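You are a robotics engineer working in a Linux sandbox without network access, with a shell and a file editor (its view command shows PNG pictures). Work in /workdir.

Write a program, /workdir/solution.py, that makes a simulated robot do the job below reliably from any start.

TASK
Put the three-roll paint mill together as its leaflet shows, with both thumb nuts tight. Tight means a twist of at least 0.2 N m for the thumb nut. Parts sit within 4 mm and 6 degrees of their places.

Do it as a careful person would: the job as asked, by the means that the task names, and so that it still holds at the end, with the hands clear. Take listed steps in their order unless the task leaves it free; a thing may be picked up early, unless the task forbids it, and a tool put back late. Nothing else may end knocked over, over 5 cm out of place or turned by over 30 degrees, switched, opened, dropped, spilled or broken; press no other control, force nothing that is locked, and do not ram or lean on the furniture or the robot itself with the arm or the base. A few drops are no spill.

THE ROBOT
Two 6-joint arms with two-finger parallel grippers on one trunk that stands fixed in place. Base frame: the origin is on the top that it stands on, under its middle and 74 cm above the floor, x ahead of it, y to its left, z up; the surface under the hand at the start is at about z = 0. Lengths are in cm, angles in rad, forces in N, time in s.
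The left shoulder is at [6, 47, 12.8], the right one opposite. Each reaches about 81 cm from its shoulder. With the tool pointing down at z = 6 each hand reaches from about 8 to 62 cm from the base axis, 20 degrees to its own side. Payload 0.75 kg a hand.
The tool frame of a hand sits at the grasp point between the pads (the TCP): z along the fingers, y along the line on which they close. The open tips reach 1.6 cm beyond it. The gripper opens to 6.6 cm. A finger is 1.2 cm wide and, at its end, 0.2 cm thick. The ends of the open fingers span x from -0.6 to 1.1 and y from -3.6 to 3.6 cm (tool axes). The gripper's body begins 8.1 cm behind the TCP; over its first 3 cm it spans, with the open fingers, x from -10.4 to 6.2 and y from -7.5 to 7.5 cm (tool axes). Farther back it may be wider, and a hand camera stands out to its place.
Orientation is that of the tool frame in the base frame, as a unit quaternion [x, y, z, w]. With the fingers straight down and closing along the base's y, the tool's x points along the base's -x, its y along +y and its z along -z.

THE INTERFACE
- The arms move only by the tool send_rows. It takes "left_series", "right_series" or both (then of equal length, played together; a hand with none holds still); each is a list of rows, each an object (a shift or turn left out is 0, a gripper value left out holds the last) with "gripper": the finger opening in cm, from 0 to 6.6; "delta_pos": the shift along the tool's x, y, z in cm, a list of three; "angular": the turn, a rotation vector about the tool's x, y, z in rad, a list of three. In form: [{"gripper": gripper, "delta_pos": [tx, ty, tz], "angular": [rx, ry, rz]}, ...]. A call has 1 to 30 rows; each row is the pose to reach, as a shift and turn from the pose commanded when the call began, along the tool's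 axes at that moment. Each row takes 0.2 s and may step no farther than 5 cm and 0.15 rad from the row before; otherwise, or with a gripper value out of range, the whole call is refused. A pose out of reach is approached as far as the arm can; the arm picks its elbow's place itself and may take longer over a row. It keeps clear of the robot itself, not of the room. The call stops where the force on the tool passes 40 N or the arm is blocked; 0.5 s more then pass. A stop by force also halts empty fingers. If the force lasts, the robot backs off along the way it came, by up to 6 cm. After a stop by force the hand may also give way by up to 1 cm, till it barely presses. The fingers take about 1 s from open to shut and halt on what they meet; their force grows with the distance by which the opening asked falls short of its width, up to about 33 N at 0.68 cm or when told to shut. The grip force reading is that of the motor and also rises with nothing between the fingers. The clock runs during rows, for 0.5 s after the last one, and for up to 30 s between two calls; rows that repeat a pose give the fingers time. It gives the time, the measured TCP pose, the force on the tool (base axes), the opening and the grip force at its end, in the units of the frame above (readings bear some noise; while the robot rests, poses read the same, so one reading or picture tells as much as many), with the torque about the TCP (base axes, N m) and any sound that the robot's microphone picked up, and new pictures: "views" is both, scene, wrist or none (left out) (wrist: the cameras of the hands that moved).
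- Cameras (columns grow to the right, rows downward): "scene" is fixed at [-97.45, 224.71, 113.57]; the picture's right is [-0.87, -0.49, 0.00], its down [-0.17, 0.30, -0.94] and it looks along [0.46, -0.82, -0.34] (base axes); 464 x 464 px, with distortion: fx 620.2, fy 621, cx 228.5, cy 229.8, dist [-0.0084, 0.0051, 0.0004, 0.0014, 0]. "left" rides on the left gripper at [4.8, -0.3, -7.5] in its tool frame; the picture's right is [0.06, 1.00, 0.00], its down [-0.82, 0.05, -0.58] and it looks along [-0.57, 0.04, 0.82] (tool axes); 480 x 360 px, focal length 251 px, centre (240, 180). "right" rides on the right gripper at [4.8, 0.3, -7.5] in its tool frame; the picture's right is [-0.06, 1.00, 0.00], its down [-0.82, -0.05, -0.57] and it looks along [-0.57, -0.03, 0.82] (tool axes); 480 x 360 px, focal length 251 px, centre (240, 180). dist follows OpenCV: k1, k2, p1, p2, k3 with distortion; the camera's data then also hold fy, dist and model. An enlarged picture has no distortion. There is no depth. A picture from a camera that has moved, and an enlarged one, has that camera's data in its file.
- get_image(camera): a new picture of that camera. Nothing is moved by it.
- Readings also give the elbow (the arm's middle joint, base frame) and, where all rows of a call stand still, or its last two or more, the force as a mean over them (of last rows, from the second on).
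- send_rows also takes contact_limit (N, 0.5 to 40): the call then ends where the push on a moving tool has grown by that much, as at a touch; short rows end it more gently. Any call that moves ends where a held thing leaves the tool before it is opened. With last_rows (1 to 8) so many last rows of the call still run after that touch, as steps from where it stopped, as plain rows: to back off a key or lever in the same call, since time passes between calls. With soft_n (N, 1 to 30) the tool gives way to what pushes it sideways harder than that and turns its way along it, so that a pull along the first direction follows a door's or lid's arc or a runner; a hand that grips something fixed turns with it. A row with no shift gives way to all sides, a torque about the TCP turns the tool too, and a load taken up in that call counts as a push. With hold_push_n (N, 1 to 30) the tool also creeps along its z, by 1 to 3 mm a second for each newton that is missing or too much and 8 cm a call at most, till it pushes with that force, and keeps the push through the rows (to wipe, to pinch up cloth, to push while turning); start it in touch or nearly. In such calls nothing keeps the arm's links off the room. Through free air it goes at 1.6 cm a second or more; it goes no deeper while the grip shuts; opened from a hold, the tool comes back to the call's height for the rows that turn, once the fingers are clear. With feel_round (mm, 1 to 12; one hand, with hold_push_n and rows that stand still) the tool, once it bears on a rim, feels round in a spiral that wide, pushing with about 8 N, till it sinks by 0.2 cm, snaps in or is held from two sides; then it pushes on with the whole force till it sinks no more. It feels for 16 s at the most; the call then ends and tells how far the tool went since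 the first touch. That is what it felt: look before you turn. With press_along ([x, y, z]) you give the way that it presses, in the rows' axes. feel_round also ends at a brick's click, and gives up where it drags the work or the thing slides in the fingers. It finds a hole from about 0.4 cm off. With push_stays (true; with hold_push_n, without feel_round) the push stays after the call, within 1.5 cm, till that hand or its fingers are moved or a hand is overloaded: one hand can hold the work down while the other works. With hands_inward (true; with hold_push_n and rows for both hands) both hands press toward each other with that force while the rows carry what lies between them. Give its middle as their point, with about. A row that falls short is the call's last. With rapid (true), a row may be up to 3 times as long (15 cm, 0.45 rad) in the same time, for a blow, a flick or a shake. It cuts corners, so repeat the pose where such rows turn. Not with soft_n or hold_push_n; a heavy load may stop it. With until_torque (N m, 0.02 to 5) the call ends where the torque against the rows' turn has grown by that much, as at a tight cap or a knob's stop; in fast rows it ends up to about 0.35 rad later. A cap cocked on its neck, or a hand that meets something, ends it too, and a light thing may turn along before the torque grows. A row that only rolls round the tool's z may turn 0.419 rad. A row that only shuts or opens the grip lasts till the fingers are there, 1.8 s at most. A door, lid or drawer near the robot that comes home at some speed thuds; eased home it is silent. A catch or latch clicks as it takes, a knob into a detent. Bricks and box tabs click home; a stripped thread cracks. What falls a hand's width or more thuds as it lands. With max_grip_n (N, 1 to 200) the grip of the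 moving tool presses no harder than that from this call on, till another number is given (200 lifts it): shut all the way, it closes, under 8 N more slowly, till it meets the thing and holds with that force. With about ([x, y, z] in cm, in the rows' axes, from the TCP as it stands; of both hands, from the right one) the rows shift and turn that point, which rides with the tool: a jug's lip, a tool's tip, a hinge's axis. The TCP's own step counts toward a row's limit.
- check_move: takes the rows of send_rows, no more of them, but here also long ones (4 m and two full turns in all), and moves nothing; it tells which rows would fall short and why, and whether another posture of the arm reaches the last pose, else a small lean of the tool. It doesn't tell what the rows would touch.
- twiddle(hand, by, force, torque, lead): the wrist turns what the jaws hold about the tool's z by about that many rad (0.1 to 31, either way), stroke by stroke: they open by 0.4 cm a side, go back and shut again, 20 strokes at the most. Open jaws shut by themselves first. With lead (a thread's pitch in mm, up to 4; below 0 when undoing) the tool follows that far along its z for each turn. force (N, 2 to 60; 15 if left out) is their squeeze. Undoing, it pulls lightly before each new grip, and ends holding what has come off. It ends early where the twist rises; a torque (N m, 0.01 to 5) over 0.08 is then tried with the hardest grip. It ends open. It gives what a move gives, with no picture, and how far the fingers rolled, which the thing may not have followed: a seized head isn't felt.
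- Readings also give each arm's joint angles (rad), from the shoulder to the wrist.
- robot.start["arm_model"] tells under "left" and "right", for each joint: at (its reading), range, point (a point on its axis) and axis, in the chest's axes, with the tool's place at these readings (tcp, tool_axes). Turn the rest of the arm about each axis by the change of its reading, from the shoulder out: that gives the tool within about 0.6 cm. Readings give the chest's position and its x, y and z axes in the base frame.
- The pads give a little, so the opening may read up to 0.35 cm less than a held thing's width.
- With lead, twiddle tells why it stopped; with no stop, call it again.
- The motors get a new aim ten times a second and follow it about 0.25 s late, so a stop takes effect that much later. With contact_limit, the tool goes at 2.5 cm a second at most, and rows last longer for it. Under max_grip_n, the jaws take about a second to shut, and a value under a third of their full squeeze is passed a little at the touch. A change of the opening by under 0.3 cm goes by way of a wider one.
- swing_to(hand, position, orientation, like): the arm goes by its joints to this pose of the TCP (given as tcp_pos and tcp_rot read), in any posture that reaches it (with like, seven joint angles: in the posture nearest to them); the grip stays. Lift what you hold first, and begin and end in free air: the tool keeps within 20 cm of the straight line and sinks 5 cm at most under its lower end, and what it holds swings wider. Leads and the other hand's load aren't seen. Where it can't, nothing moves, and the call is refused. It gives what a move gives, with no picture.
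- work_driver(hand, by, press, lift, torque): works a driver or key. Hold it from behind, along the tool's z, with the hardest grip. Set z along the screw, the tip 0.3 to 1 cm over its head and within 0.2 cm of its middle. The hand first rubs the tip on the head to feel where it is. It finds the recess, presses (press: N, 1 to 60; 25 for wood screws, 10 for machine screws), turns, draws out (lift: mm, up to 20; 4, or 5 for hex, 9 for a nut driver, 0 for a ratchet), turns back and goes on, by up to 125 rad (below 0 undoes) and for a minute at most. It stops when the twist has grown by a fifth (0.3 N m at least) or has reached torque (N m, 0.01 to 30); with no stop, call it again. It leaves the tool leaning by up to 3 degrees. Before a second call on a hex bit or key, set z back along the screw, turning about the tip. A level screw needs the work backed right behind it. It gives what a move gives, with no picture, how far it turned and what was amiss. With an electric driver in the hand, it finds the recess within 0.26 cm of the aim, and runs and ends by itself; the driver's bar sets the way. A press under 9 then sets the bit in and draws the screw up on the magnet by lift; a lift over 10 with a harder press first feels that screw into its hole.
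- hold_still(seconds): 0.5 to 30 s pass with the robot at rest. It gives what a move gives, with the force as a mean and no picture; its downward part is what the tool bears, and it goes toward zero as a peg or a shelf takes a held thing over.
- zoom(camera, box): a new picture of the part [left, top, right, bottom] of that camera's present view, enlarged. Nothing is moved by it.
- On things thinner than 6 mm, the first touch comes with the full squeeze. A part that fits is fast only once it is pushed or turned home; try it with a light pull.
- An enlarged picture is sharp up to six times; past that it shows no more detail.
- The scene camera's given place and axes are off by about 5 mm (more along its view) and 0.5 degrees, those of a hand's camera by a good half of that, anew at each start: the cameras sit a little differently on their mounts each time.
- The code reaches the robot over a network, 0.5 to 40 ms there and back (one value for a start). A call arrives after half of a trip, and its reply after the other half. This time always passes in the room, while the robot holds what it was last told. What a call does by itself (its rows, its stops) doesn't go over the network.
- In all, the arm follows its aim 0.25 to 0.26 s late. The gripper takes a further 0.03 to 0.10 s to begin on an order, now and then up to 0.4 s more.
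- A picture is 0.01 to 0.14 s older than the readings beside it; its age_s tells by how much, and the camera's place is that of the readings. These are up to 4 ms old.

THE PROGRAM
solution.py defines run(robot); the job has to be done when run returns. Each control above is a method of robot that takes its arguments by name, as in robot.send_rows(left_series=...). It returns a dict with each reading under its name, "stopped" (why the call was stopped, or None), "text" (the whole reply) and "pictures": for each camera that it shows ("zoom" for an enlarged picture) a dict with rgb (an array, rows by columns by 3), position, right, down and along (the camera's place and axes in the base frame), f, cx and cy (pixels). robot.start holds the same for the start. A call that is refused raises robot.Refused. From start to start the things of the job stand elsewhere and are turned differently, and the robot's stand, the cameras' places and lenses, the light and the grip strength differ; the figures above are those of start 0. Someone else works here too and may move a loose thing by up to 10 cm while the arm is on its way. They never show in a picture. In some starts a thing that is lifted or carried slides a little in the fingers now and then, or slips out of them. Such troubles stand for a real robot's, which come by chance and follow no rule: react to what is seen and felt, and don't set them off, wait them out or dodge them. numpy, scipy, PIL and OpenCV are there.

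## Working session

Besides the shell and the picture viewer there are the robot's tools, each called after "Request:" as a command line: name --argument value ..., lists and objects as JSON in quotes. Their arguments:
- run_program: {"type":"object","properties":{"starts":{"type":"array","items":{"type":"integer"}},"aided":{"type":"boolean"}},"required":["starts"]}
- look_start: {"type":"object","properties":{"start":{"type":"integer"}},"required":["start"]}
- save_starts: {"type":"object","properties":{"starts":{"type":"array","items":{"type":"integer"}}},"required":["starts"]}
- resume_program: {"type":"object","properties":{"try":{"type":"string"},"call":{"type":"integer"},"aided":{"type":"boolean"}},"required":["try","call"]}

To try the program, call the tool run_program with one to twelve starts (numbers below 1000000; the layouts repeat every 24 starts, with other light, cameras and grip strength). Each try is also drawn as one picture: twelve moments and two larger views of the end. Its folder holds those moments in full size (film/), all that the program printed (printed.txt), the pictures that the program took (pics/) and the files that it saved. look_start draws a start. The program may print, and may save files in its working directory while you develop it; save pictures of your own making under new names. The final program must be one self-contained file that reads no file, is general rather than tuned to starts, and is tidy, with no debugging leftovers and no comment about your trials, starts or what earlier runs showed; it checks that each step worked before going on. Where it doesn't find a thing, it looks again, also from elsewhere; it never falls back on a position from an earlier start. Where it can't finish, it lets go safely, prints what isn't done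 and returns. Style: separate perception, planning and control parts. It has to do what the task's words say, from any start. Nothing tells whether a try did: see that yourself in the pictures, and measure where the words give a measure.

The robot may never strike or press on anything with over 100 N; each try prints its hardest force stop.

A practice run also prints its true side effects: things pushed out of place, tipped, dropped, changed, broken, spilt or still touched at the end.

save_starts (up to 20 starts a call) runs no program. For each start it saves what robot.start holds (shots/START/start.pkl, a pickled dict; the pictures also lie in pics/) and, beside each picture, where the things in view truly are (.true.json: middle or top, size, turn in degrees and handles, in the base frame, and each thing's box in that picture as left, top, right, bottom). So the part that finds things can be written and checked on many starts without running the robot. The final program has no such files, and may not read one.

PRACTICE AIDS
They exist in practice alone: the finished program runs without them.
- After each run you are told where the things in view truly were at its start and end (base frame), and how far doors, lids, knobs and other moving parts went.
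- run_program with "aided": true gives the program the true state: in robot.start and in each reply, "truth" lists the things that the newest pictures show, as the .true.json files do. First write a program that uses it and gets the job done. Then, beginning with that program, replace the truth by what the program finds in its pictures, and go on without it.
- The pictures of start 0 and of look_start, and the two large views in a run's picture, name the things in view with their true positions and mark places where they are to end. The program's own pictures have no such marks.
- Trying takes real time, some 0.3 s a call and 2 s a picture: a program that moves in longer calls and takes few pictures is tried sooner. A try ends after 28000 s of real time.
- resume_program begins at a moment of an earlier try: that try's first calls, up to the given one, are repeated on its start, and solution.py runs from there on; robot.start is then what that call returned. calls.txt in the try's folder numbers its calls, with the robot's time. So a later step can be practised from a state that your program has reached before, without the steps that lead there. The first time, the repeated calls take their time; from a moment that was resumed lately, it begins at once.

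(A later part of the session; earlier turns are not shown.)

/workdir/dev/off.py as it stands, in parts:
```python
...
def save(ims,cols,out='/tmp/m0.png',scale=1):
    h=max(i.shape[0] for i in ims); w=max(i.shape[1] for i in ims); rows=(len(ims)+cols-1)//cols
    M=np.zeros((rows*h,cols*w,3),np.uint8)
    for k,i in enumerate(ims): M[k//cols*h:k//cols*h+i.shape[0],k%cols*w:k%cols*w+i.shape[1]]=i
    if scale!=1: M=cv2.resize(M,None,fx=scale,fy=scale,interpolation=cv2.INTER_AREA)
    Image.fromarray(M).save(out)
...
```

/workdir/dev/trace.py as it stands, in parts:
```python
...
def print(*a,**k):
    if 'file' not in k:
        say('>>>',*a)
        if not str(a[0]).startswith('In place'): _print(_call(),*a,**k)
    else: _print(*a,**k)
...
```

View /workdir/runs/061_start1003/film.png

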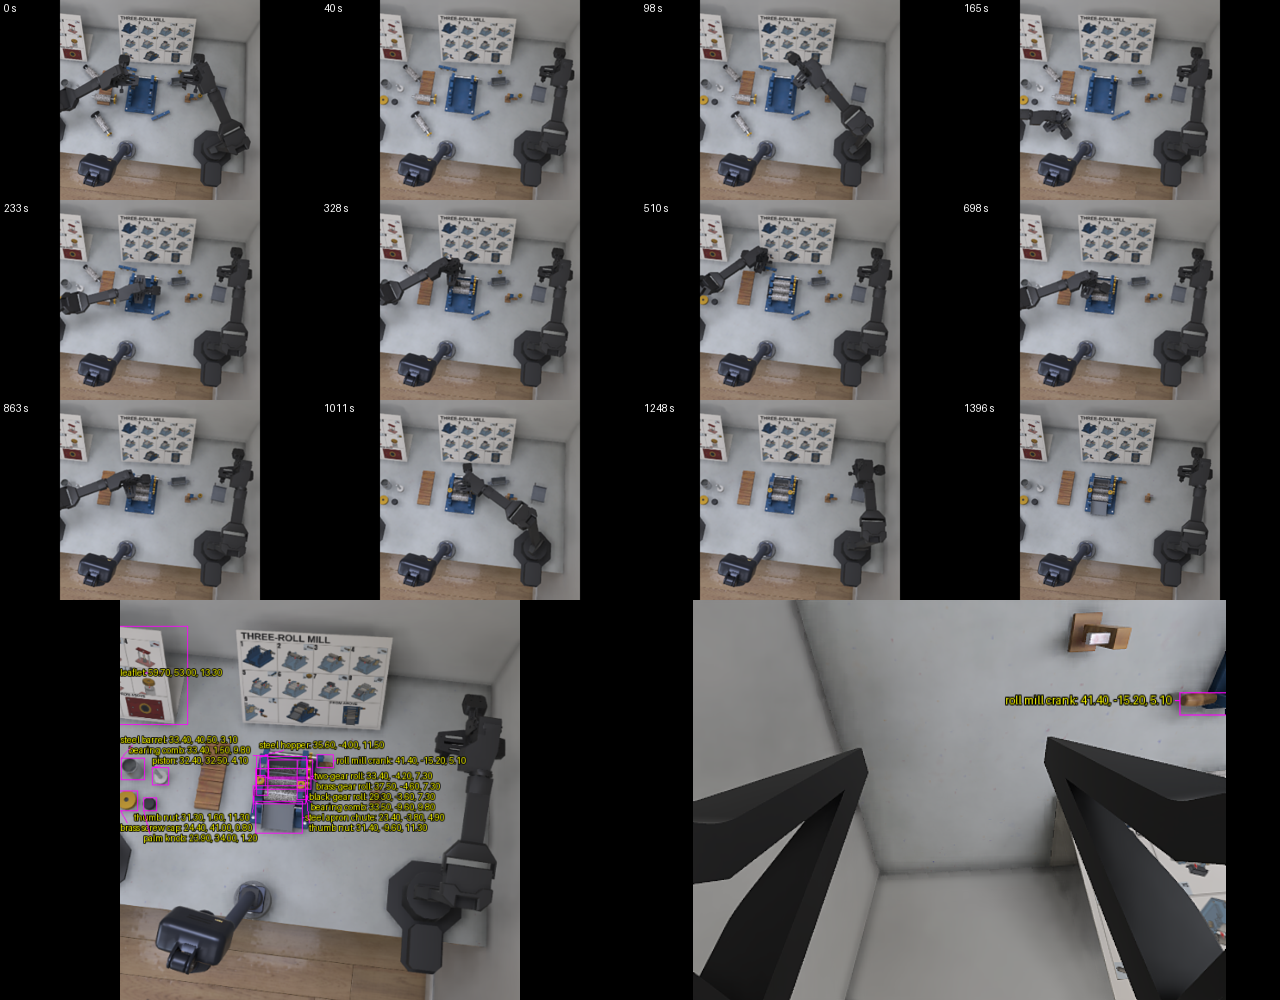

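Request:
run_program --starts '[1004,1005,1006,1007]'

```text
start 1004: the program ran to its end; ended at 1557 s after 942 calls; force stops 0; side effects: none; picture: runs/062_start1004/film.png
truly, at the start (base frame, cm): two-gear roll middle [34.9, 17.5, 3.4], turned -90.0 degrees; brass-gear roll middle [10.9, 13.4, 2.3], turned 112.0 degrees; black-gear roll middle [31.8, -3.9, 3.2], turned -156.0 degrees; bearing comb middle [49.4, -12.3, 1.9], turned -179.0 degrees; bearing comb middle [27.1, -23.8, 1.9], turned -98.0 degrees; steel hopper middle [45.0, -25.2, 2.0], turned 35.0 degrees; steel apron chute middle [60.6, -44.9, 0.9], turned -64.0 degrees; roll mill crank middle [33.4, -34.0, 5.1], turned 90.0 degrees; thumb nut middle [34.8, -16.5, 0.8], turned 150.0 degrees; thumb nut middle [43.9, -38.8, 0.8], turned -95.0 degrees; piston middle [32.4, 32.5, 4.1], turned -90.0 degrees; leaflet middle [64.3, -6.0, 13.3], turned -90.0 degrees; palm knob middle [23.9, 34.0, 1.2], turned 90.0 degrees; steel barrel middle [33.4, 40.5, 3.1], turned -90.0 degrees
truly, at the end (base frame, cm): two-gear roll middle [33.4, -4.0, 7.3], turned -90.0 degrees; brass-gear roll middle [37.5, -4.5, 7.3], turned -90.0 degrees; black-gear roll middle [29.3, -3.3, 7.3], turned -90.0 degrees; bearing comb middle [33.4, 1.6, 9.8], turned -90.0 degrees; bearing comb middle [33.4, -9.7, 9.8], turned -90.0 degrees; steel hopper middle [35.7, -4.0, 11.5], turned 90.0 degrees; steel apron chute middle [23.4, -3.9, 4.9], turned -90.0 degrees; roll mill crank middle [41.4, -15.2, 5.1], turned 102.0 degrees; thumb nut middle [31.3, 1.6, 11.3], turned -135.0 degrees; thumb nut middle [31.4, -9.6, 11.3], turned -156.0 degrees; steel barrel middle [33.4, 40.5, 3.1], turned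 -90.0 degrees; brass screw cap middle [24.4, 41.0, 0.8], turned 90.0 degrees; piston middle [32.4, 32.5, 4.1], turned -90.0 degrees; palm knob middle [23.9, 34.0, 1.2], turned 90.0 degrees; leaflet middle [59.7, 53.0, 13.3], turned -90.0 degrees; brass nozzle middle [23.9, 69.2, 2.9], turned -90.0 degrees
In place: two-gear roll
In place: brass-gear roll
In place: black-gear roll
Trouble: stopped in row 8 (right hand): the held thing left the tool
In place: bearing comb
In place: bearing comb
In place: thumb nut
In place: thumb nut
In place: hopper
In place: apron chute
In place: crank
The mill is put together and both nuts are tight.

start 1005: the program ran to its end; ended at 1270 s after 794 calls; force stops 0; side effects: none; picture: runs/062_start1005/film.png
truly, at the start (base frame, cm): two-gear roll middle [34.9, 17.5, 3.4], turned -90.0 degrees; brass-gear roll middle [15.2, -2.9, 2.3], turned -49.0 degrees; black-gear roll middle [47.5, -2.4, 2.0], turned -108.0 degrees; bearing comb middle [14.3, -24.3, 1.9], turned -95.0 degrees; bearing comb middle [34.8, -20.3, 1.9], turned -92.0 degrees; steel hopper middle [47.1, -23.8, 2.0], turned -119.0 degrees; steel apron chute middle [40.7, -47.8, 0.9], turned 48.0 degrees; roll mill crank middle [33.4, -34.0, 5.1], turned 90.0 degrees; thumb nut middle [14.4, -30.7, 0.8], turned -143.0 degrees; thumb nut middle [24.4, -27.8, 0.8], turned 163.0 degrees; steel barrel middle [33.4, 40.5, 3.1], turned -90.0 degrees; leaflet middle [59.8, 53.0, 13.3], turned -90.0 degrees; brass screw cap middle [24.4, 41.0, 0.8], turned 90.0 degrees; palm knob middle [23.9, 34.0, 1.2], turned 90.0 degrees; tube socket middle [40.9, 72.0, 2.1], turned -90.0 degrees; yoke middle [33.4, 72.8, 1.6], turned -90.0 degrees
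truly, at the end (base frame, cm): two-gear roll middle [33.4, -4.2, 7.3], turned -90.0 degrees; brass-gear roll middle [37.6, -4.6, 7.3], turned -90.0 degrees; black-gear roll middle [29.3, -3.5, 7.3], turned -90.0 degrees; bearing comb middle [33.4, -9.7, 9.8], turned -90.0 degrees; bearing comb middle [33.5, 1.6, 9.8], turned -90.0 degrees; steel hopper middle [35.6, -4.0, 11.5], turned -90.0 degrees; steel apron chute middle [23.4, -4.1, 4.9], turned -90.0 degrees; roll mill crank middle [41.4, -15.2, 5.1], turned 102.0 degrees; thumb nut middle [31.3, -9.6, 11.3], turned 72.0 degrees; thumb nut middle [31.3, 1.6, 11.3], turned 35.0 degrees; steel barrel middle [33.4, 40.5, 3.1], turned -90.0 degrees; brass screw cap middle [24.4, 41.0, 0.8], turned 90.0 degrees; leaflet middle [59.8, 53.0, 13.3], turned -90.0 degrees
In place: two-gear roll
In place: brass-gear roll
In place: black-gear roll
In place: bearing comb
In place: bearing comb
In place: thumb nut
In place: thumb nut
In place: hopper
In place: apron chute
In place: crank
The mill is put together and both nuts are tight.

start 1006: the program ran to its end; ended at 1758 s after 1010 calls; force stops 0; side effects: none; picture: runs/062_start1006/film.png
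truly, at the start (base frame, cm): two-gear roll middle [42.5, 26.0, 2.3], turned 177.0 degrees; brass-gear roll middle [44.3, 9.7, 2.3], turned -5.0 degrees; black-gear roll middle [19.9, 18.9, 2.0], turned 106.0 degrees; bearing comb middle [16.4, -14.3, 1.9], turned 130.0 degrees; bearing comb middle [29.5, -19.6, 1.9], turned 39.0 degrees; steel hopper middle [43.4, -20.3, 2.0], turned 155.0 degrees; steel apron chute middle [54.7, -40.7, 0.9], turned -118.0 degrees; roll mill crank middle [33.4, -34.0, 5.1], turned 90.0 degrees; thumb nut middle [40.0, -29.0, 0.8], turned -152.0 degrees; thumb nut middle [17.2, -37.4, 0.8], turned 13.0 degrees; piston middle [32.4, 32.5, 4.1], turned -90.0 degrees; leaflet middle [65.0, -2.3, 13.3], turned -91.0 degrees; palm knob middle [23.9, 34.0, 1.2], turned 90.0 degrees; steel barrel middle [33.4, 40.5, 3.1], turned -90.0 degrees; brass screw cap middle [24.4, 41.0, 0.8], turned 90.0 degrees
truly, at the end (base frame, cm): two-gear roll middle [33.4, -4.0, 7.3], turned -90.0 degrees; brass-gear roll middle [37.5, -4.4, 7.3], turned -90.0 degrees; black-gear roll middle [29.3, -3.6, 7.3], turned -90.0 degrees; bearing comb middle [33.4, -9.5, 9.8], turned -89.0 degrees; bearing comb middle [33.4, 1.5, 9.8], turned -90.0 degrees; steel hopper middle [35.7, -4.0, 11.7], turned 90.0 degrees; steel apron chute middle [23.4, -3.9, 4.9], turned -90.0 degrees; roll mill crank middle [41.4, -15.2, 5.1], turned 101.0 degrees; thumb nut middle [31.4, 1.6, 11.3], turned -9.0 degrees; thumb nut middle [31.3, -9.6, 11.3], turned -166.0 degrees; steel barrel middle [33.4, 40.5, 3.1], turned -90.0 degrees; brass screw cap middle [24.4, 41.0, 0.8], turned 90.0 degrees; piston middle [32.4, 32.5, 4.1], turned -90.0 degrees; palm knob middle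 [23.9, 34.0, 1.2], turned 90.0 degrees; leaflet middle [59.8, 53.0, 13.3], turned -90.0 degrees; brass nozzle middle [23.9, 69.2, 2.9], turned -90.0 degrees
In place: two-gear roll
Trouble: a move leads out of the left arm's reach
In place: brass-gear roll
In place: black-gear roll
In place: bearing comb
In place: bearing comb
In place: thumb nut
In place: thumb nut
Trouble: a move leads out of the right arm's reach
Trouble: a move leads out of the right arm's reach
In place: hopper
In place: apron chute
In place: crank
The mill is put together and both nuts are tight.

start 1007: the program ran to its end; ended at 1364 s after 834 calls; force stops 0; side effects: none; picture: runs/062_start1007/film.png
truly, at the start (base frame, cm): two-gear roll middle [34.9, 17.5, 3.4], turned -90.0 degrees; brass-gear roll middle [13.5, 5.6, 2.3], turned -74.0 degrees; black-gear roll middle [52.7, -5.5, 2.0], turned -74.0 degrees; bearing comb middle [13.9, -11.5, 1.9], turned 20.0 degrees; bearing comb middle [18.7, -27.0, 1.9], turned -162.0 degrees; steel hopper middle [47.6, -24.7, 2.0], turned 96.0 degrees; steel apron chute middle [50.2, -41.2, 0.9], turned -5.0 degrees; roll mill crank middle [33.4, -34.0, 5.1], turned 90.0 degrees; thumb nut middle [21.3, -43.3, 0.8], turned -151.0 degrees; thumb nut middle [28.8, -40.0, 0.8], turned -146.0 degrees; steel barrel middle [33.4, 40.5, 3.1], turned -90.0 degrees; leaflet middle [59.8, 53.0, 13.3], turned -90.0 degrees; palm knob middle [23.9, 34.0, 1.2], turned 90.0 degrees; tube socket middle [40.9, 72.0, 2.1], turned -90.0 degrees; yoke middle [33.4, 72.8, 1.6], turned -90.0 degrees
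truly, at the end (base frame, cm): two-gear roll middle [33.4, -4.0, 7.3], turned -90.0 degrees; brass-gear roll middle [37.5, -4.6, 7.3], turned -90.0 degrees; black-gear roll middle [29.3, -3.6, 7.3], turned -90.0 degrees; bearing comb middle [33.4, 1.6, 9.8], turned -90.0 degrees; bearing comb middle [33.4, -9.7, 9.8], turned -90.0 degrees; steel hopper middle [35.7, -4.0, 11.5], turned -90.0 degrees; steel apron chute middle [23.4, -3.9, 4.9], turned -90.0 degrees; roll mill crank middle [41.4, -15.3, 5.1], turned 81.0 degrees; thumb nut middle [31.3, -9.6, 11.3], turned 59.0 degrees; thumb nut middle [31.3, 1.6, 11.3], turned 169.0 degrees; steel barrel middle [33.4, 40.5, 3.1], turned -90.0 degrees; brass screw cap middle [24.4, 41.0, 0.8], turned 90.0 degrees; palm knob middle [23.9, 34.0, 1.2], turned 90.0 degrees; leaflet middle [59.8, 53.0, 13.3], turned -90.0 degrees
Trouble: stopped in row 8 (left hand): the held thing left the tool
In place: two-gear roll
In place: brass-gear roll
In place: black-gear roll
In place: bearing comb
In place: bearing comb
In place: thumb nut
In place: thumb nut
In place: hopper
In place: apron chute
In place: crank
The mill is put together and both nuts are tight.
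```

```bash
cd /workdir; ls runs/062_start1006; ls runs/062_start1006/pics | tail -50 | grep png | tr '\n' ' '; grep -n "out of the" -B22 -A6 src/g_arm.py
```

```text
calls.txt
film
film.png
pics
printed.txt
solution.py
904_right.png 916_right.png 924_right.png 931_right.png 934_right.png 940_right.png 941_right.png 942_zoom.png 944_right.png 945_zoom.png 947_right.png 948_zoom.png 951_right.png 952_zoom.png 955_right.png 956_zoom.png 969_right.png 972_right.png 974_right.png 988_right.png 994_right.png 995_right.png 996_zoom.png 998_right.png 999_zoom.png 67-            moving = np.abs(joints - last) > 8e-4
68-            slack, last = np.where(moving, np.sign(joints - last) * play, slack), np.where(moving, joints, last)
69-            aims.append(joints - self.calibration.offsets(self.hand) + slack)
70-        command, steps = self.reading + self.slack, []
71-        for a, b in itertools.pairwise([command] + aims):
72-            shift, turn = gap(self.linkage.tool(a), self.linkage.tool(b))
73-            steps += list(np.linspace(a, b, 2 + int(max(shift / self.ROW_SHIFT, turn / self.ROW_TURN) * 1.05))[1:])
74-        steps += steps[-1:]
75-        while steps:
76-            origin = inv(self.linkage.tool(command))
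77-            rows = [to_step(origin @ self.linkage.tool(joints)) for joints in steps[:20]]
78-            if self.send([{"delta_pos": row[:3].tolist(), "angular": row[3:].tolist(),
79-                           **({} if opening is None else {"gripper": opening})} for row in rows], **options):
80-                return True
81-            command, steps = steps[:20][-1], steps[20:]
82-        self.slack = command - self.reading if pressing else slack
83-        return False
84-
85-    def trace(self, poses, **options):
86-        """Go through some poses, one in each row."""
87-        path = [self.linkage.solve(tool) for tool in poses]
88-        if any(joints is None for joints in path):
89:            raise Trouble("a move leads out of the %s arm's reach" % self.hand)
90-        return self.follow(path, **options)
91-
92-    def line(self, target, stride=1.5, **options):
93-        """Go straight to a pose."""
94-        start = self.tool
95-        shift, turn = gap(start, target)
```

View /workdir/runs/062_start1006/film.png

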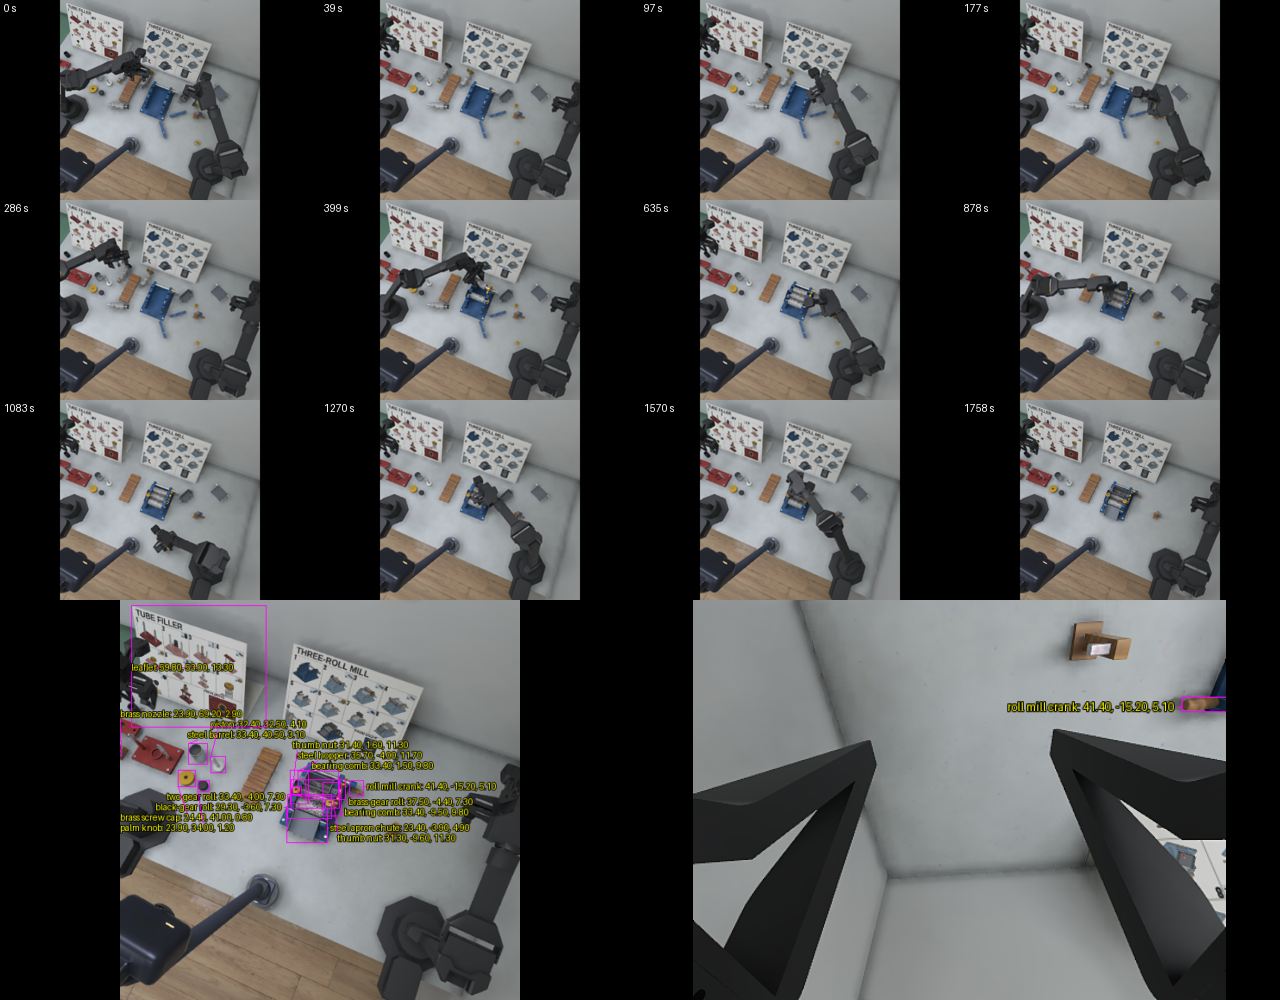

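View /workdir/runs/062_start1006/pics/996_zoom.png

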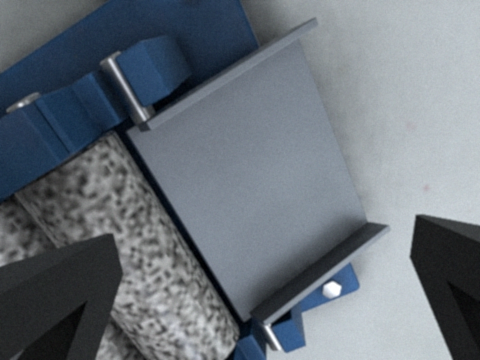

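```bash
cd /workdir; sed -n 735,880p runs/062_start1006/calls.txt | cut -c1-150 | awk '{printf "%s\n",$0}' | head -150 | cut -c1-110
```

```text
735 1338.7 s send_rows
736 1339.8 s send_rows
737 1340.9 s send_rows
738 1342.0 s send_rows
739 1343.1 s send_rows
740 1344.2 s send_rows
741 1345.3 s send_rows
742 1346.5 s send_rows
743 1347.6 s send_rows
744 1348.7 s send_rows
745 1349.8 s send_rows
746 1350.9 s send_rows
747 1352.0 s send_rows
748 1353.1 s send_rows
749 1354.2 s send_rows
750 1355.8 s send_rows
751 1356.9 s send_rows
752 1358.1 s send_rows
753 1359.6 s send_rows
754 1362.8 s send_rows
755 1362.8 s get_image
756 1362.9 s get_image
757 1362.9 s zoom
758 1365.2 s send_rows
759 1365.2 s get_image
760 1365.2 s zoom
761 1368.4 s send_rows
762 1368.4 s get_image
763 1368.5 s zoom
764 1376.1 s send_rows
765 1378.7 s send_rows
766 1378.7 s get_image
767 1378.7 s zoom
768 1380.0 s send_rows
769 1380.0 s get_image
770 1380.0 s zoom
771 1381.0 s send_rows
772 1382.0 s send_rows
773 1383.3 s send_rows
774 1384.2 s send_rows
775 1385.7 s send_rows
776 1386.6 s send_rows
777 1387.5 s send_rows
778 1388.5 s send_rows
779 1389.4 s send_rows
780 1390.9 s send_rows
781 1393.0 s send_rows
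782 1393.0 s get_image
783 1398.1 s send_rows
784 1399.8 s send_rows
785 1399.8 s get_image
786 1402.0 s send_rows
787 1402.0 s get_image
788 1403.1 s send_rows
789 1404.0 s send_rows
790 1404.9 s send_rows
791 1406.0 s send_rows
792 1407.1 s send_rows
793 1408.2 s send_rows
794 1409.3 s send_rows
795 1413.9 s send_rows
796 1418.2 s send_rows
797 1418.2 s get_image
798 1419.4 s send_rows
799 1420.5 s send_rows
800 1425.0 s send_rows
801 1429.3 s send_rows
802 1429.4 s get_image
803 1430.6 s send_rows
804 1431.7 s send_rows
805 1436.2 s send_rows
806 1440.5 s send_rows
807 1440.5 s get_image
808 1441.8 s send_rows
809 1446.3 s send_rows
810 1450.6 s send_rows
811 1450.6 s get_image
812 1451.8 s send_rows
813 1456.4 s send_rows
814 1460.7 s send_rows
815 1460.8 s get_image
816 1462.0 s send_rows
817 1463.4 s send_rows
818 1464.7 s send_rows
819 1465.8 s send_rows
820 1466.9 s send_rows
821 1472.8 s send_rows
822 1472.8 s get_image
823 1472.9 s zoom
824 1476.1 s send_rows
825 1476.1 s get_image
826 1476.1 s zoom
827 1488.4 s send_rows
828 1493.0 s send_rows
829 1497.6 s send_rows
830 1497.7 s get_image
831 1497.7 s zoom
832 1499.0 s send_rows
833 1499.0 s get_image
834 1499.1 s zoom
835 1500.2 s send_rows
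836 1501.5 s send_rows
837 1502.4 s send_rows
838 1503.8 s send_rows
839 1504.7 s send_rows
840 1505.6 s send_rows
841 1506.5 s send_rows
842 1508.0 s send_rows
843 1510.1 s send_rows
844 1510.1 s get_image
845 1512.4 s send_rows
846 1512.4 s get_image
847 1513.9 s send_rows
848 1513.9 s get_image
849 1515.0 s send_rows
850 1515.9 s send_rows
851 1516.8 s send_rows
852 1517.8 s send_rows
853 1518.7 s send_rows
854 1519.8 s send_rows
855 1520.9 s send_rows
856 1522.0 s send_rows
857 1523.1 s send_rows
858 1527.7 s send_rows
859 1532.0 s send_rows
860 1532.0 s get_image
861 1533.2 s send_rows
862 1537.7 s send_rows
863 1542.1 s send_rows
864 1546.6 s send_rows
865 1550.9 s send_rows
866 1555.5 s send_rows
867 1559.8 s send_rows
868 1559.9 s get_image
869 1561.1 s send_rows
870 1565.7 s send_rows
871 1570.0 s send_rows
872 1574.5 s send_rows
873 1578.9 s send_rows
874 1578.9 s get_image
875 1580.1 s send_rows
876 1581.2 s send_rows
877 1581.2 s get_image
878 1582.7 s send_rows
879 1583.8 s send_rows
880 1585.1 s send_rows
```

```bash
cd /workdir; python3 - <<'E'
import glob,re
from PIL import Image,ImageDraw
fs=sorted(glob.glob('runs/062_start1006/pics/*.png'),key=lambda f:int(f.split('/')[-1].split('_')[0]))
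print([f.split('/')[-1] for f in fs][-70:])
sel=[f for f in fs if 700<=int(f.split('/')[-1].split('_')[0])<=900 and 'zoom' not in f]
W=5; w,h=384,288
im=Image.new('RGB',(W*w,((len(sel)+W-1)//W)*h))
for i,f in enumerate(sel):
    t=Image.open(f).convert('RGB').resize((w,h)); ImageDraw.Draw(t).text((4,4),f.split('/')[-1],fill=(255,255,0)); im.paste(t,(i%W*w,i//W*h))
im.save('/tmp/sheet.png'); print(len(sel))
E
```

```text
['814_zoom.png', '816_right.png', '817_zoom.png', '820_right.png', '821_zoom.png', '823_right.png', '824_zoom.png', '836_right.png', '839_right.png', '841_right.png', '852_right.png', '857_right.png', '862_right.png', '866_right.png', '870_right.png', '877_right.png', '878_zoom.png', '880_right.png', '881_zoom.png', '886_right.png', '887_zoom.png', '889_right.png', '890_zoom.png', '900_right.png', '902_right.png', '904_right.png', '916_right.png', '924_right.png', '931_right.png', '934_right.png', '940_right.png', '941_right.png', '942_zoom.png', '944_right.png', '945_zoom.png', '947_right.png', '948_zoom.png', '951_right.png', '952_zoom.png', '955_right.png', '956_zoom.png', '969_right.png', '972_right.png', '974_right.png', '988_right.png', '994_right.png', '995_right.png', '996_zoom.png', '998_right.png', '999_zoom.png', '1001_right.png', '1002_zoom.png', '1006_right.png', '1007_zoom.png', '1009_right.png', '1010_zoom.png', '1021_right.png', '1024_right.png', '1029_right.png', '1042_right.png', '1048_right.png', '1056_right.png', '1057_right.png', '1058_zoom.png', '1060_right.png', '1061_right.png', '1062_zoom.png', '1064_right.png', '1065_right.png', '1066_zoom.png']
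23
```

```bash
cd /workdir; python3 - <<'E'
import glob,re
from PIL import Image,ImageDraw
fs=sorted(glob.glob('runs/062_start1006/pics/*.png'),key=lambda f:int(f.split('/')[-1].split('_')[0]))
n=lambda f:int(f.split('/')[-1].split('_')[0])
sel=[f for f in fs if (745<=n(f)<=940 and 'zoom' not in f)][-18:]+[f for f in fs if n(f) in (942,1062)]
W=4; w,h=400,300
im=Image.new('RGB',(W*w,((len(sel)+W-1)//W)*h))
for i,f in enumerate(sel):
    t=Image.open(f).convert('RGB').resize((w,h)); ImageDraw.Draw(t).text((4,4),f.split('/')[-1],fill=(255,255,0)); im.paste(t,(i%W*w,i//W*h))
im.save('/tmp/sheet.png'); print(len(sel))
E
```

```text
20
```

View /tmp/sheet.png

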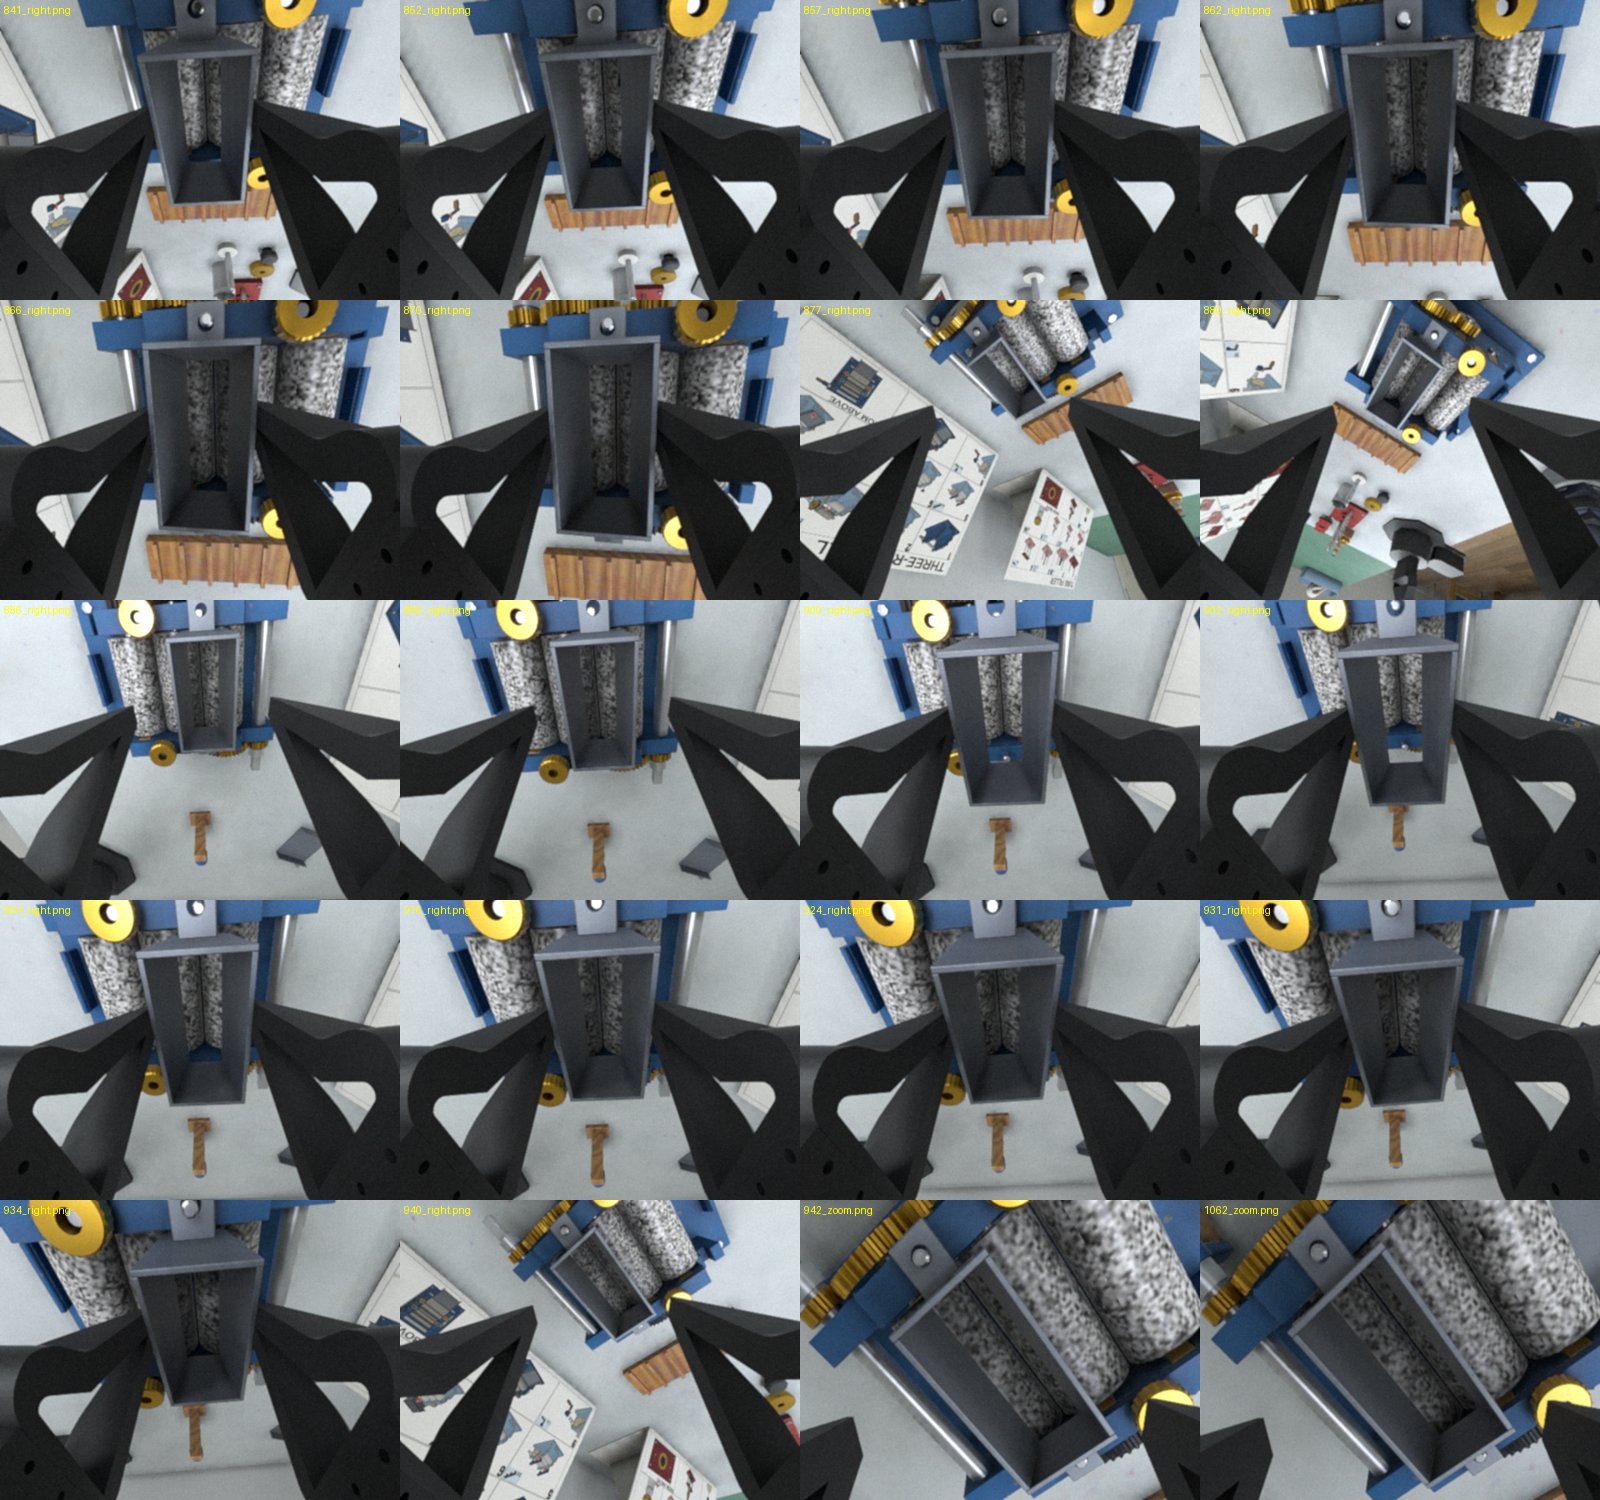

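Request:
run_program --starts '[1008,1009,1010,1011]'

```text
start 1008: the program ran to its end; ended at 1367 s after 837 calls; force stops 0; side effects: none; picture: runs/063_start1008/film.png
truly, at the start (base frame, cm): two-gear roll middle [34.9, 17.5, 3.4], turned -90.0 degrees; brass-gear roll middle [16.3, 6.5, 2.3], turned -59.0 degrees; black-gear roll middle [20.3, 23.2, 2.0], turned -116.0 degrees; bearing comb middle [14.8, -24.5, 1.9], turned -96.0 degrees; bearing comb middle [46.4, -25.5, 1.9], turned -5.0 degrees; steel hopper middle [33.6, -22.5, 2.0], turned -108.0 degrees; steel apron chute middle [45.1, -43.0, 0.9], turned 86.0 degrees; roll mill crank middle [33.4, -34.0, 5.1], turned 90.0 degrees; thumb nut middle [49.7, -2.7, 0.8], turned 137.0 degrees; thumb nut middle [25.8, -23.3, 0.8], turned 88.0 degrees; piston middle [32.4, 32.5, 4.1], turned -90.0 degrees; palm knob middle [23.9, 34.0, 1.2], turned 90.0 degrees; leaflet middle [64.9, -10.5, 13.3], turned -90.0 degrees; steel barrel middle [33.4, 40.5, 3.1], turned -90.0 degrees; brass screw cap middle [24.4, 41.0, 0.8], turned 90.0 degrees
truly, at the end (base frame, cm): two-gear roll middle [33.5, -3.9, 7.3], turned -90.0 degrees; brass-gear roll middle [37.5, -4.6, 7.3], turned -90.0 degrees; black-gear roll middle [29.3, -3.4, 7.3], turned -90.0 degrees; bearing comb middle [33.4, -9.5, 9.8], turned -90.0 degrees; bearing comb middle [33.4, 1.6, 9.8], turned -90.0 degrees; steel hopper middle [35.7, -4.0, 11.5], turned -90.0 degrees; steel apron chute middle [23.4, -3.9, 4.9], turned -90.0 degrees; roll mill crank middle [41.4, -15.4, 5.1], turned 91.0 degrees; thumb nut middle [31.3, 1.6, 11.3], turned -129.0 degrees; thumb nut middle [31.4, -9.6, 11.3], turned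 -30.0 degrees; steel barrel middle [33.4, 40.5, 3.1], turned -90.0 degrees; brass screw cap middle [24.4, 41.0, 0.8], turned 90.0 degrees; piston middle [32.4, 32.5, 4.1], turned -90.0 degrees; leaflet middle [59.7, 53.0, 13.3], turned -90.0 degrees
In place: two-gear roll
In place: brass-gear roll
In place: black-gear roll
In place: bearing comb
In place: bearing comb
In place: thumb nut
In place: thumb nut
In place: hopper
In place: apron chute
In place: crank
The mill is put together and both nuts are tight.

start 1009: the program ran to its end; ended at 1380 s after 827 calls; force stops 0; side effects: none; picture: runs/063_start1009/film.png
truly, at the start (base frame, cm): two-gear roll middle [34.9, 17.5, 3.4], turned -90.0 degrees; brass-gear roll middle [19.3, 17.3, 2.3], turned -128.0 degrees; black-gear roll middle [42.1, 17.8, 3.4], turned -90.0 degrees; bearing comb middle [20.3, -22.7, 1.9], turned 158.0 degrees; bearing comb middle [16.7, 4.8, 1.9], turned 65.0 degrees; steel hopper middle [35.6, -43.5, 2.0], turned 171.0 degrees; steel apron chute middle [53.6, -36.2, 0.9], turned 120.0 degrees; roll mill crank middle [33.4, -34.0, 5.1], turned 90.0 degrees; thumb nut middle [22.0, -37.4, 0.8], turned 43.0 degrees; thumb nut middle [17.1, -6.7, 0.8], turned -86.0 degrees; leaflet middle [57.7, -3.4, 13.3], turned -88.0 degrees; piston middle [32.4, 32.5, 4.1], turned -90.0 degrees; palm knob middle [23.9, 34.0, 1.2], turned 90.0 degrees; steel barrel middle [33.4, 40.5, 3.1], turned -90.0 degrees; brass screw cap middle [24.4, 41.0, 0.8], turned 90.0 degrees
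truly, at the end (base frame, cm): two-gear roll middle [33.4, -4.2, 7.3], turned -90.0 degrees; brass-gear roll middle [37.5, -4.6, 7.3], turned -90.0 degrees; black-gear roll middle [29.3, -3.6, 7.3], turned -90.0 degrees; bearing comb middle [33.3, -9.7, 9.8], turned -90.0 degrees; bearing comb middle [33.4, 1.5, 9.8], turned -91.0 degrees; steel hopper middle [35.6, -4.1, 11.5], turned 90.0 degrees; steel apron chute middle [23.4, -4.0, 4.9], turned -90.0 degrees; roll mill crank middle [41.4, -15.3, 5.1], turned 100.0 degrees; thumb nut middle [31.3, -9.6, 11.3], turned -134.0 degrees; thumb nut middle [31.3, 1.6, 11.3], turned -81.0 degrees; steel barrel middle [33.4, 40.5, 3.1], turned -90.0 degrees; brass screw cap middle [24.4, 41.0, 0.8], turned 90.0 degrees; piston middle [32.4, 32.5, 4.1], turned -90.0 degrees; palm knob middle [23.9, 34.0, 1.2], turned 90.0 degrees; leaflet middle [59.8, 53.0, 13.3], turned -90.0 degrees
In place: two-gear roll
In place: brass-gear roll
In place: black-gear roll
In place: bearing comb
In place: bearing comb
In place: thumb nut
Trouble: stopped in row 2 (right hand): the held thing left the tool
In place: thumb nut
In place: hopper
Trouble: the apron chute does not show where it was
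In place: apron chute
In place: crank
The mill is put together and both nuts are tight.

start 1010: the program ran to its end; ended at 1341 s after 840 calls; force stops 0; side effects: none; picture: runs/063_start1010/film.png
truly, at the start (base frame, cm): two-gear roll middle [18.5, 6.6, 2.3], turned 95.0 degrees; brass-gear roll middle [50.7, 13.1, 2.3], turned 169.0 degrees; black-gear roll middle [17.1, -8.4, 2.5], turned 7.0 degrees; bearing comb middle [20.2, -57.0, 1.9], turned -118.0 degrees; bearing comb middle [40.2, -49.8, 1.9], turned -146.0 degrees; steel hopper middle [47.8, -26.7, 2.0], turned 64.0 degrees; steel apron chute middle [9.8, -21.8, 0.9], turned -92.0 degrees; roll mill crank middle [33.4, -44.0, 5.1], turned 90.0 degrees; thumb nut middle [22.2, -34.3, 0.8], turned 135.0 degrees; thumb nut middle [39.6, -36.8, 0.8], turned -167.0 degrees; brass nozzle middle [23.9, 59.2, 2.9], turned -90.0 degrees; steel barrel middle [33.4, 30.5, 3.1], turned -90.0 degrees; empty paint tube middle [23.9, 65.2, 4.5], turned -90.0 degrees; yoke middle [33.4, 62.8, 1.6], turned -90.0 degrees; brass screw cap middle [24.4, 31.0, 0.8], turned 90.0 degrees; tube socket middle [40.9, 62.0, 2.1], turned -90.0 degrees
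truly, at the end (base frame, cm): two-gear roll middle [33.5, -13.8, 7.3], turned -90.0 degrees; brass-gear roll middle [37.5, -14.4, 7.3], turned -90.0 degrees; black-gear roll middle [29.3, -13.3, 7.3], turned -90.0 degrees; bearing comb middle [33.4, -19.5, 9.8], turned -90.0 degrees; bearing comb middle [33.4, -8.4, 9.8], turned -90.0 degrees; steel hopper middle [35.7, -13.9, 11.5], turned 90.0 degrees; steel apron chute middle [23.4, -13.9, 4.9], turned -90.0 degrees; roll mill crank middle [41.4, -25.2, 5.1], turned 84.0 degrees; thumb nut middle [31.4, -8.4, 11.3], turned 49.0 degrees; thumb nut middle [31.4, -19.6, 11.3], turned 130.0 degrees; steel barrel middle [33.4, 30.5, 3.1], turned -90.0 degrees; leaflet middle [59.8, 43.0, 13.3], turned -90.0 degrees; brass screw cap middle [24.4, 31.0, 0.8], turned 90.0 degrees; piston middle [32.4, 22.5, 4.1], turned -90.0 degrees; palm knob middle [23.9, 24.0, 1.2], turned 90.0 degrees
In place: two-gear roll
In place: brass-gear roll
In place: black-gear roll
In place: bearing comb
In place: bearing comb
Trouble: stopped in row 2 (right hand): the held thing left the tool
In place: thumb nut
In place: thumb nut
In place: hopper
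Trouble: stopped in row 8 (right hand): the held thing left the tool
In place: apron chute
In place: crank
The mill is put together and both nuts are tight.

start 1011: the program ran to its end; ended at 1564 s after 899 calls; force stops 0; side effects: none; picture: runs/063_start1011/film.png
truly, at the start (base frame, cm): two-gear roll middle [34.9, 17.5, 3.4], turned -90.0 degrees; brass-gear roll middle [19.6, 8.4, 2.3], turned 63.0 degrees; black-gear roll middle [32.9, -5.2, 3.2], turned 166.0 degrees; bearing comb middle [35.6, -20.7, 1.9], turned 9.0 degrees; bearing comb middle [15.9, -27.7, 1.9], turned 70.0 degrees; steel hopper middle [49.0, -26.3, 2.0], turned 120.0 degrees; steel apron chute middle [48.2, -45.5, 0.9], turned -119.0 degrees; roll mill crank middle [33.4, -34.0, 5.1], turned 90.0 degrees; thumb nut middle [17.6, -7.4, 0.8], turned 0.0 degrees; thumb nut middle [21.9, -40.8, 0.8], turned 137.0 degrees; steel barrel middle [33.4, 40.5, 3.1], turned -90.0 degrees; brass screw cap middle [24.4, 41.0, 0.8], turned 90.0 degrees; piston middle [32.4, 32.5, 4.1], turned -90.0 degrees; palm knob middle [23.9, 34.0, 1.2], turned 90.0 degrees; brass nozzle middle [23.9, 69.2, 2.9], turned -90.0 degrees; leaflet middle [59.7, 53.0, 13.3], turned -90.0 degrees
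truly, at the end (base frame, cm): two-gear roll middle [33.4, -4.1, 7.3], turned -90.0 degrees; brass-gear roll middle [37.5, -4.4, 7.3], turned -90.0 degrees; black-gear roll middle [29.3, -3.3, 7.3], turned -90.0 degrees; bearing comb middle [33.3, 1.6, 9.8], turned -90.0 degrees; bearing comb middle [33.3, -9.5, 9.8], turned -90.0 degrees; steel hopper middle [35.5, -4.0, 11.5], turned 90.0 degrees; steel apron chute middle [23.4, -3.9, 4.9], turned -90.0 degrees; roll mill crank middle [41.4, -15.2, 5.1], turned 100.0 degrees; thumb nut middle [31.3, 1.6, 11.3], turned -113.0 degrees; thumb nut middle [31.4, -9.6, 11.3], turned -63.0 degrees; steel barrel middle [33.4, 40.5, 3.1], turned -90.0 degrees; brass screw cap middle [24.4, 41.0, 0.8], turned 90.0 degrees; piston middle [32.4, 32.5, 4.1], turned -90.0 degrees; palm knob middle [23.9, 34.0, 1.2], turned 90.0 degrees; leaflet middle [59.7, 53.0, 13.3], turned -90.0 degrees
Trouble: the black-gear roll does not show where it was
In place: two-gear roll
In place: brass-gear roll
In place: black-gear roll
In place: bearing comb
In place: bearing comb
Trouble: stopped in row 2 (left hand): the held thing left the tool
In place: thumb nut
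In place: thumb nut
In place: hopper
In place: apron chute
In place: crank
The mill is put together and both nuts are tight.
```

```bash
cd /workdir; cp solution.py /tmp/final_v2.py; cp solution.py final_v2.bak; grep -n "" runs/060_start144/trace.txt | awk -F'[: ]' '($2>=425 && $2<=470) || ($2>=585 && $2<=615)' | cut -c1-220; for r in 061_start1003 063_start1009 063_start1010 063_start1011 062_start1004 062_start1007; do grep -n -i "left the tool\|thud" runs/$r/calls.txt | head; done
```

```text
172:425    held s0.83 n68 d[ 0.   -0.03 -0.11] [ 0.3  0.  -0. ] w 2.43 [31.15  0.95 19.5 ] y-60 true [31.2, 1.4, 19.7] y165 t1
173:425    frame True s0.64 n295 d[ 0.02  0.   -0.09] [ 0.1  0.  -0. ]
174:427    held s0.83 n68 d[-0.  0.  0.] [-0.1 -0.   0. ] w 2.43 [31.17  1.25 13.72] y-60 true [31.2, 1.6, 13.8] y165 t1
175:427    frame True s0.67 n302 d[0.02 0.08 0.02] [0.  0.1 0.1]
176:430    held s0.91 n67 d[-0.    0.01  0.04] [-0.5  0.   0. ] w 2.43 [31.32  1.18 13.32] y89 true [31.4, 1.7, 13.4] y-45 t1
177:430    frame True s0.60 n241 d[-0.05 -0.12 -0.03] [-0.1 -0.   0. ]
178:436    stroke h0.8 q6 -2.62 [ 0.04 -0.04  0.08] w 2.43 T 0.08 [6.4, -11.6, 1.6]
179:437    stroke h0.2 q6 -2.62 [ 0.05 -0.07  0.68] w 2.43 T -0.07 [5.9, -8.9, 4.7]
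180:440    stroke h0.4 q6 2.61 [ 0.05 -0.07  0.39] w 2.43 T 0.1 [3.4, -6.3, -0.1]
181:445    held s0.89 n69 d[-0.01  0.18 -0.24] [ 1.2 -0.   0. ] w 2.43 [31.3   1.15 12.16] y89 true [31.3, 1.6, 12.1] y-45 t0
182:445    frame True s0.67 n191 d[ 0.06 -0.02 -0.  ] [-0.  -0.1 -0. ]
183:449    stroke h0.8 q6 -2.62 [ 0.04 -0.05  0.51] w 2.43 T -0.03 [12.3, -23.9, -4.8]
184:450    stroke h0.2 q6 -2.62 [ 0.04 -0.05  1.17] w 2.43 T 0.13 [7.7, -15.3, 3.4]
185:453    stroke h0.4 q6 2.62 [ 0.15 -0.31  0.99] w 2.27 T 0.04 [12.8, -26.8, -5.8]
186:454 >>> Trouble: stopped in row 2 (left hand): the held thing left the tool
187:466   refind thumb nut True [0.76, 0.76, 0.61] [31.24  1.29 11.77] y-90 up [-0.  0.  1.] moved 2.8 true [31.3, 1.6, 12.0] y-9 t0
188:466    misfit left 0.64 across 0.06 angle 1.3
189:468    frame True s0.69 n261 d[-0.04  0.    0.02] [ 0.   0.  -0.1]
190:470    measure s0.65 n136 d[0.02 0.01 0.83] [ 1.  -0.1  0. ] a1.00 [31.24  1.24 11.96] y-90 true [31.3, 1.6, 12.0] y-9 t0
191:470    misfit left 0.83 across 0.03 angle 1.0
234:586    stroke h0.4 q6 2.62 [ 0.05 -0.05  0.35] w 2.43 T 0.08 [4.0, 3.9, 2.3]
235:591    held s0.76 n69 d[ 0.    0.34 -0.31] [1.4 0.  0. ] w 2.27 [ 31.22 -10.02  12.22] y-153 true [31.4, -9.6, 12.1] y4 t0
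236:591    frame True s0.72 n75 d[-0.   -0.01  0.01] [-0.  -0.1  0. ]
237:599     unsettled 0.10 [ 0.16 -0.18 -0.13] [ 0.98  0.32  1.43  0.    1.41 -2.62]
238:600    stroke h0.8 q6 -2.61 [ 0.16 -0.2   0.46] w 2.27 T -0.01 [6.3, -3.1, -2.4]
239:601    stroke h0.2 q6 -2.61 [ 0.19 -0.16  1.05] w 2.27 T -0.14 [4.8, -4.3, 0.5]
240:604    stroke h0.4 q6 2.62 [ 0.05 -0.15  0.78] w 2.27 T 0.11 [7.8, -1.7, -8.8]
241:605 >>> Trouble: stopped in row 2 (right hand): the held thing left the tool
242:615   refind thumb nut True [0.7, 0.7, 0.58] [ 31.19 -10.    11.85] y-90 up [-0. -0.  1.] moved 4.3 true [31.4, -9.6, 12.0] y64 t0
243:615    misfit left 0.72 across 0.06 angle 0.4
```

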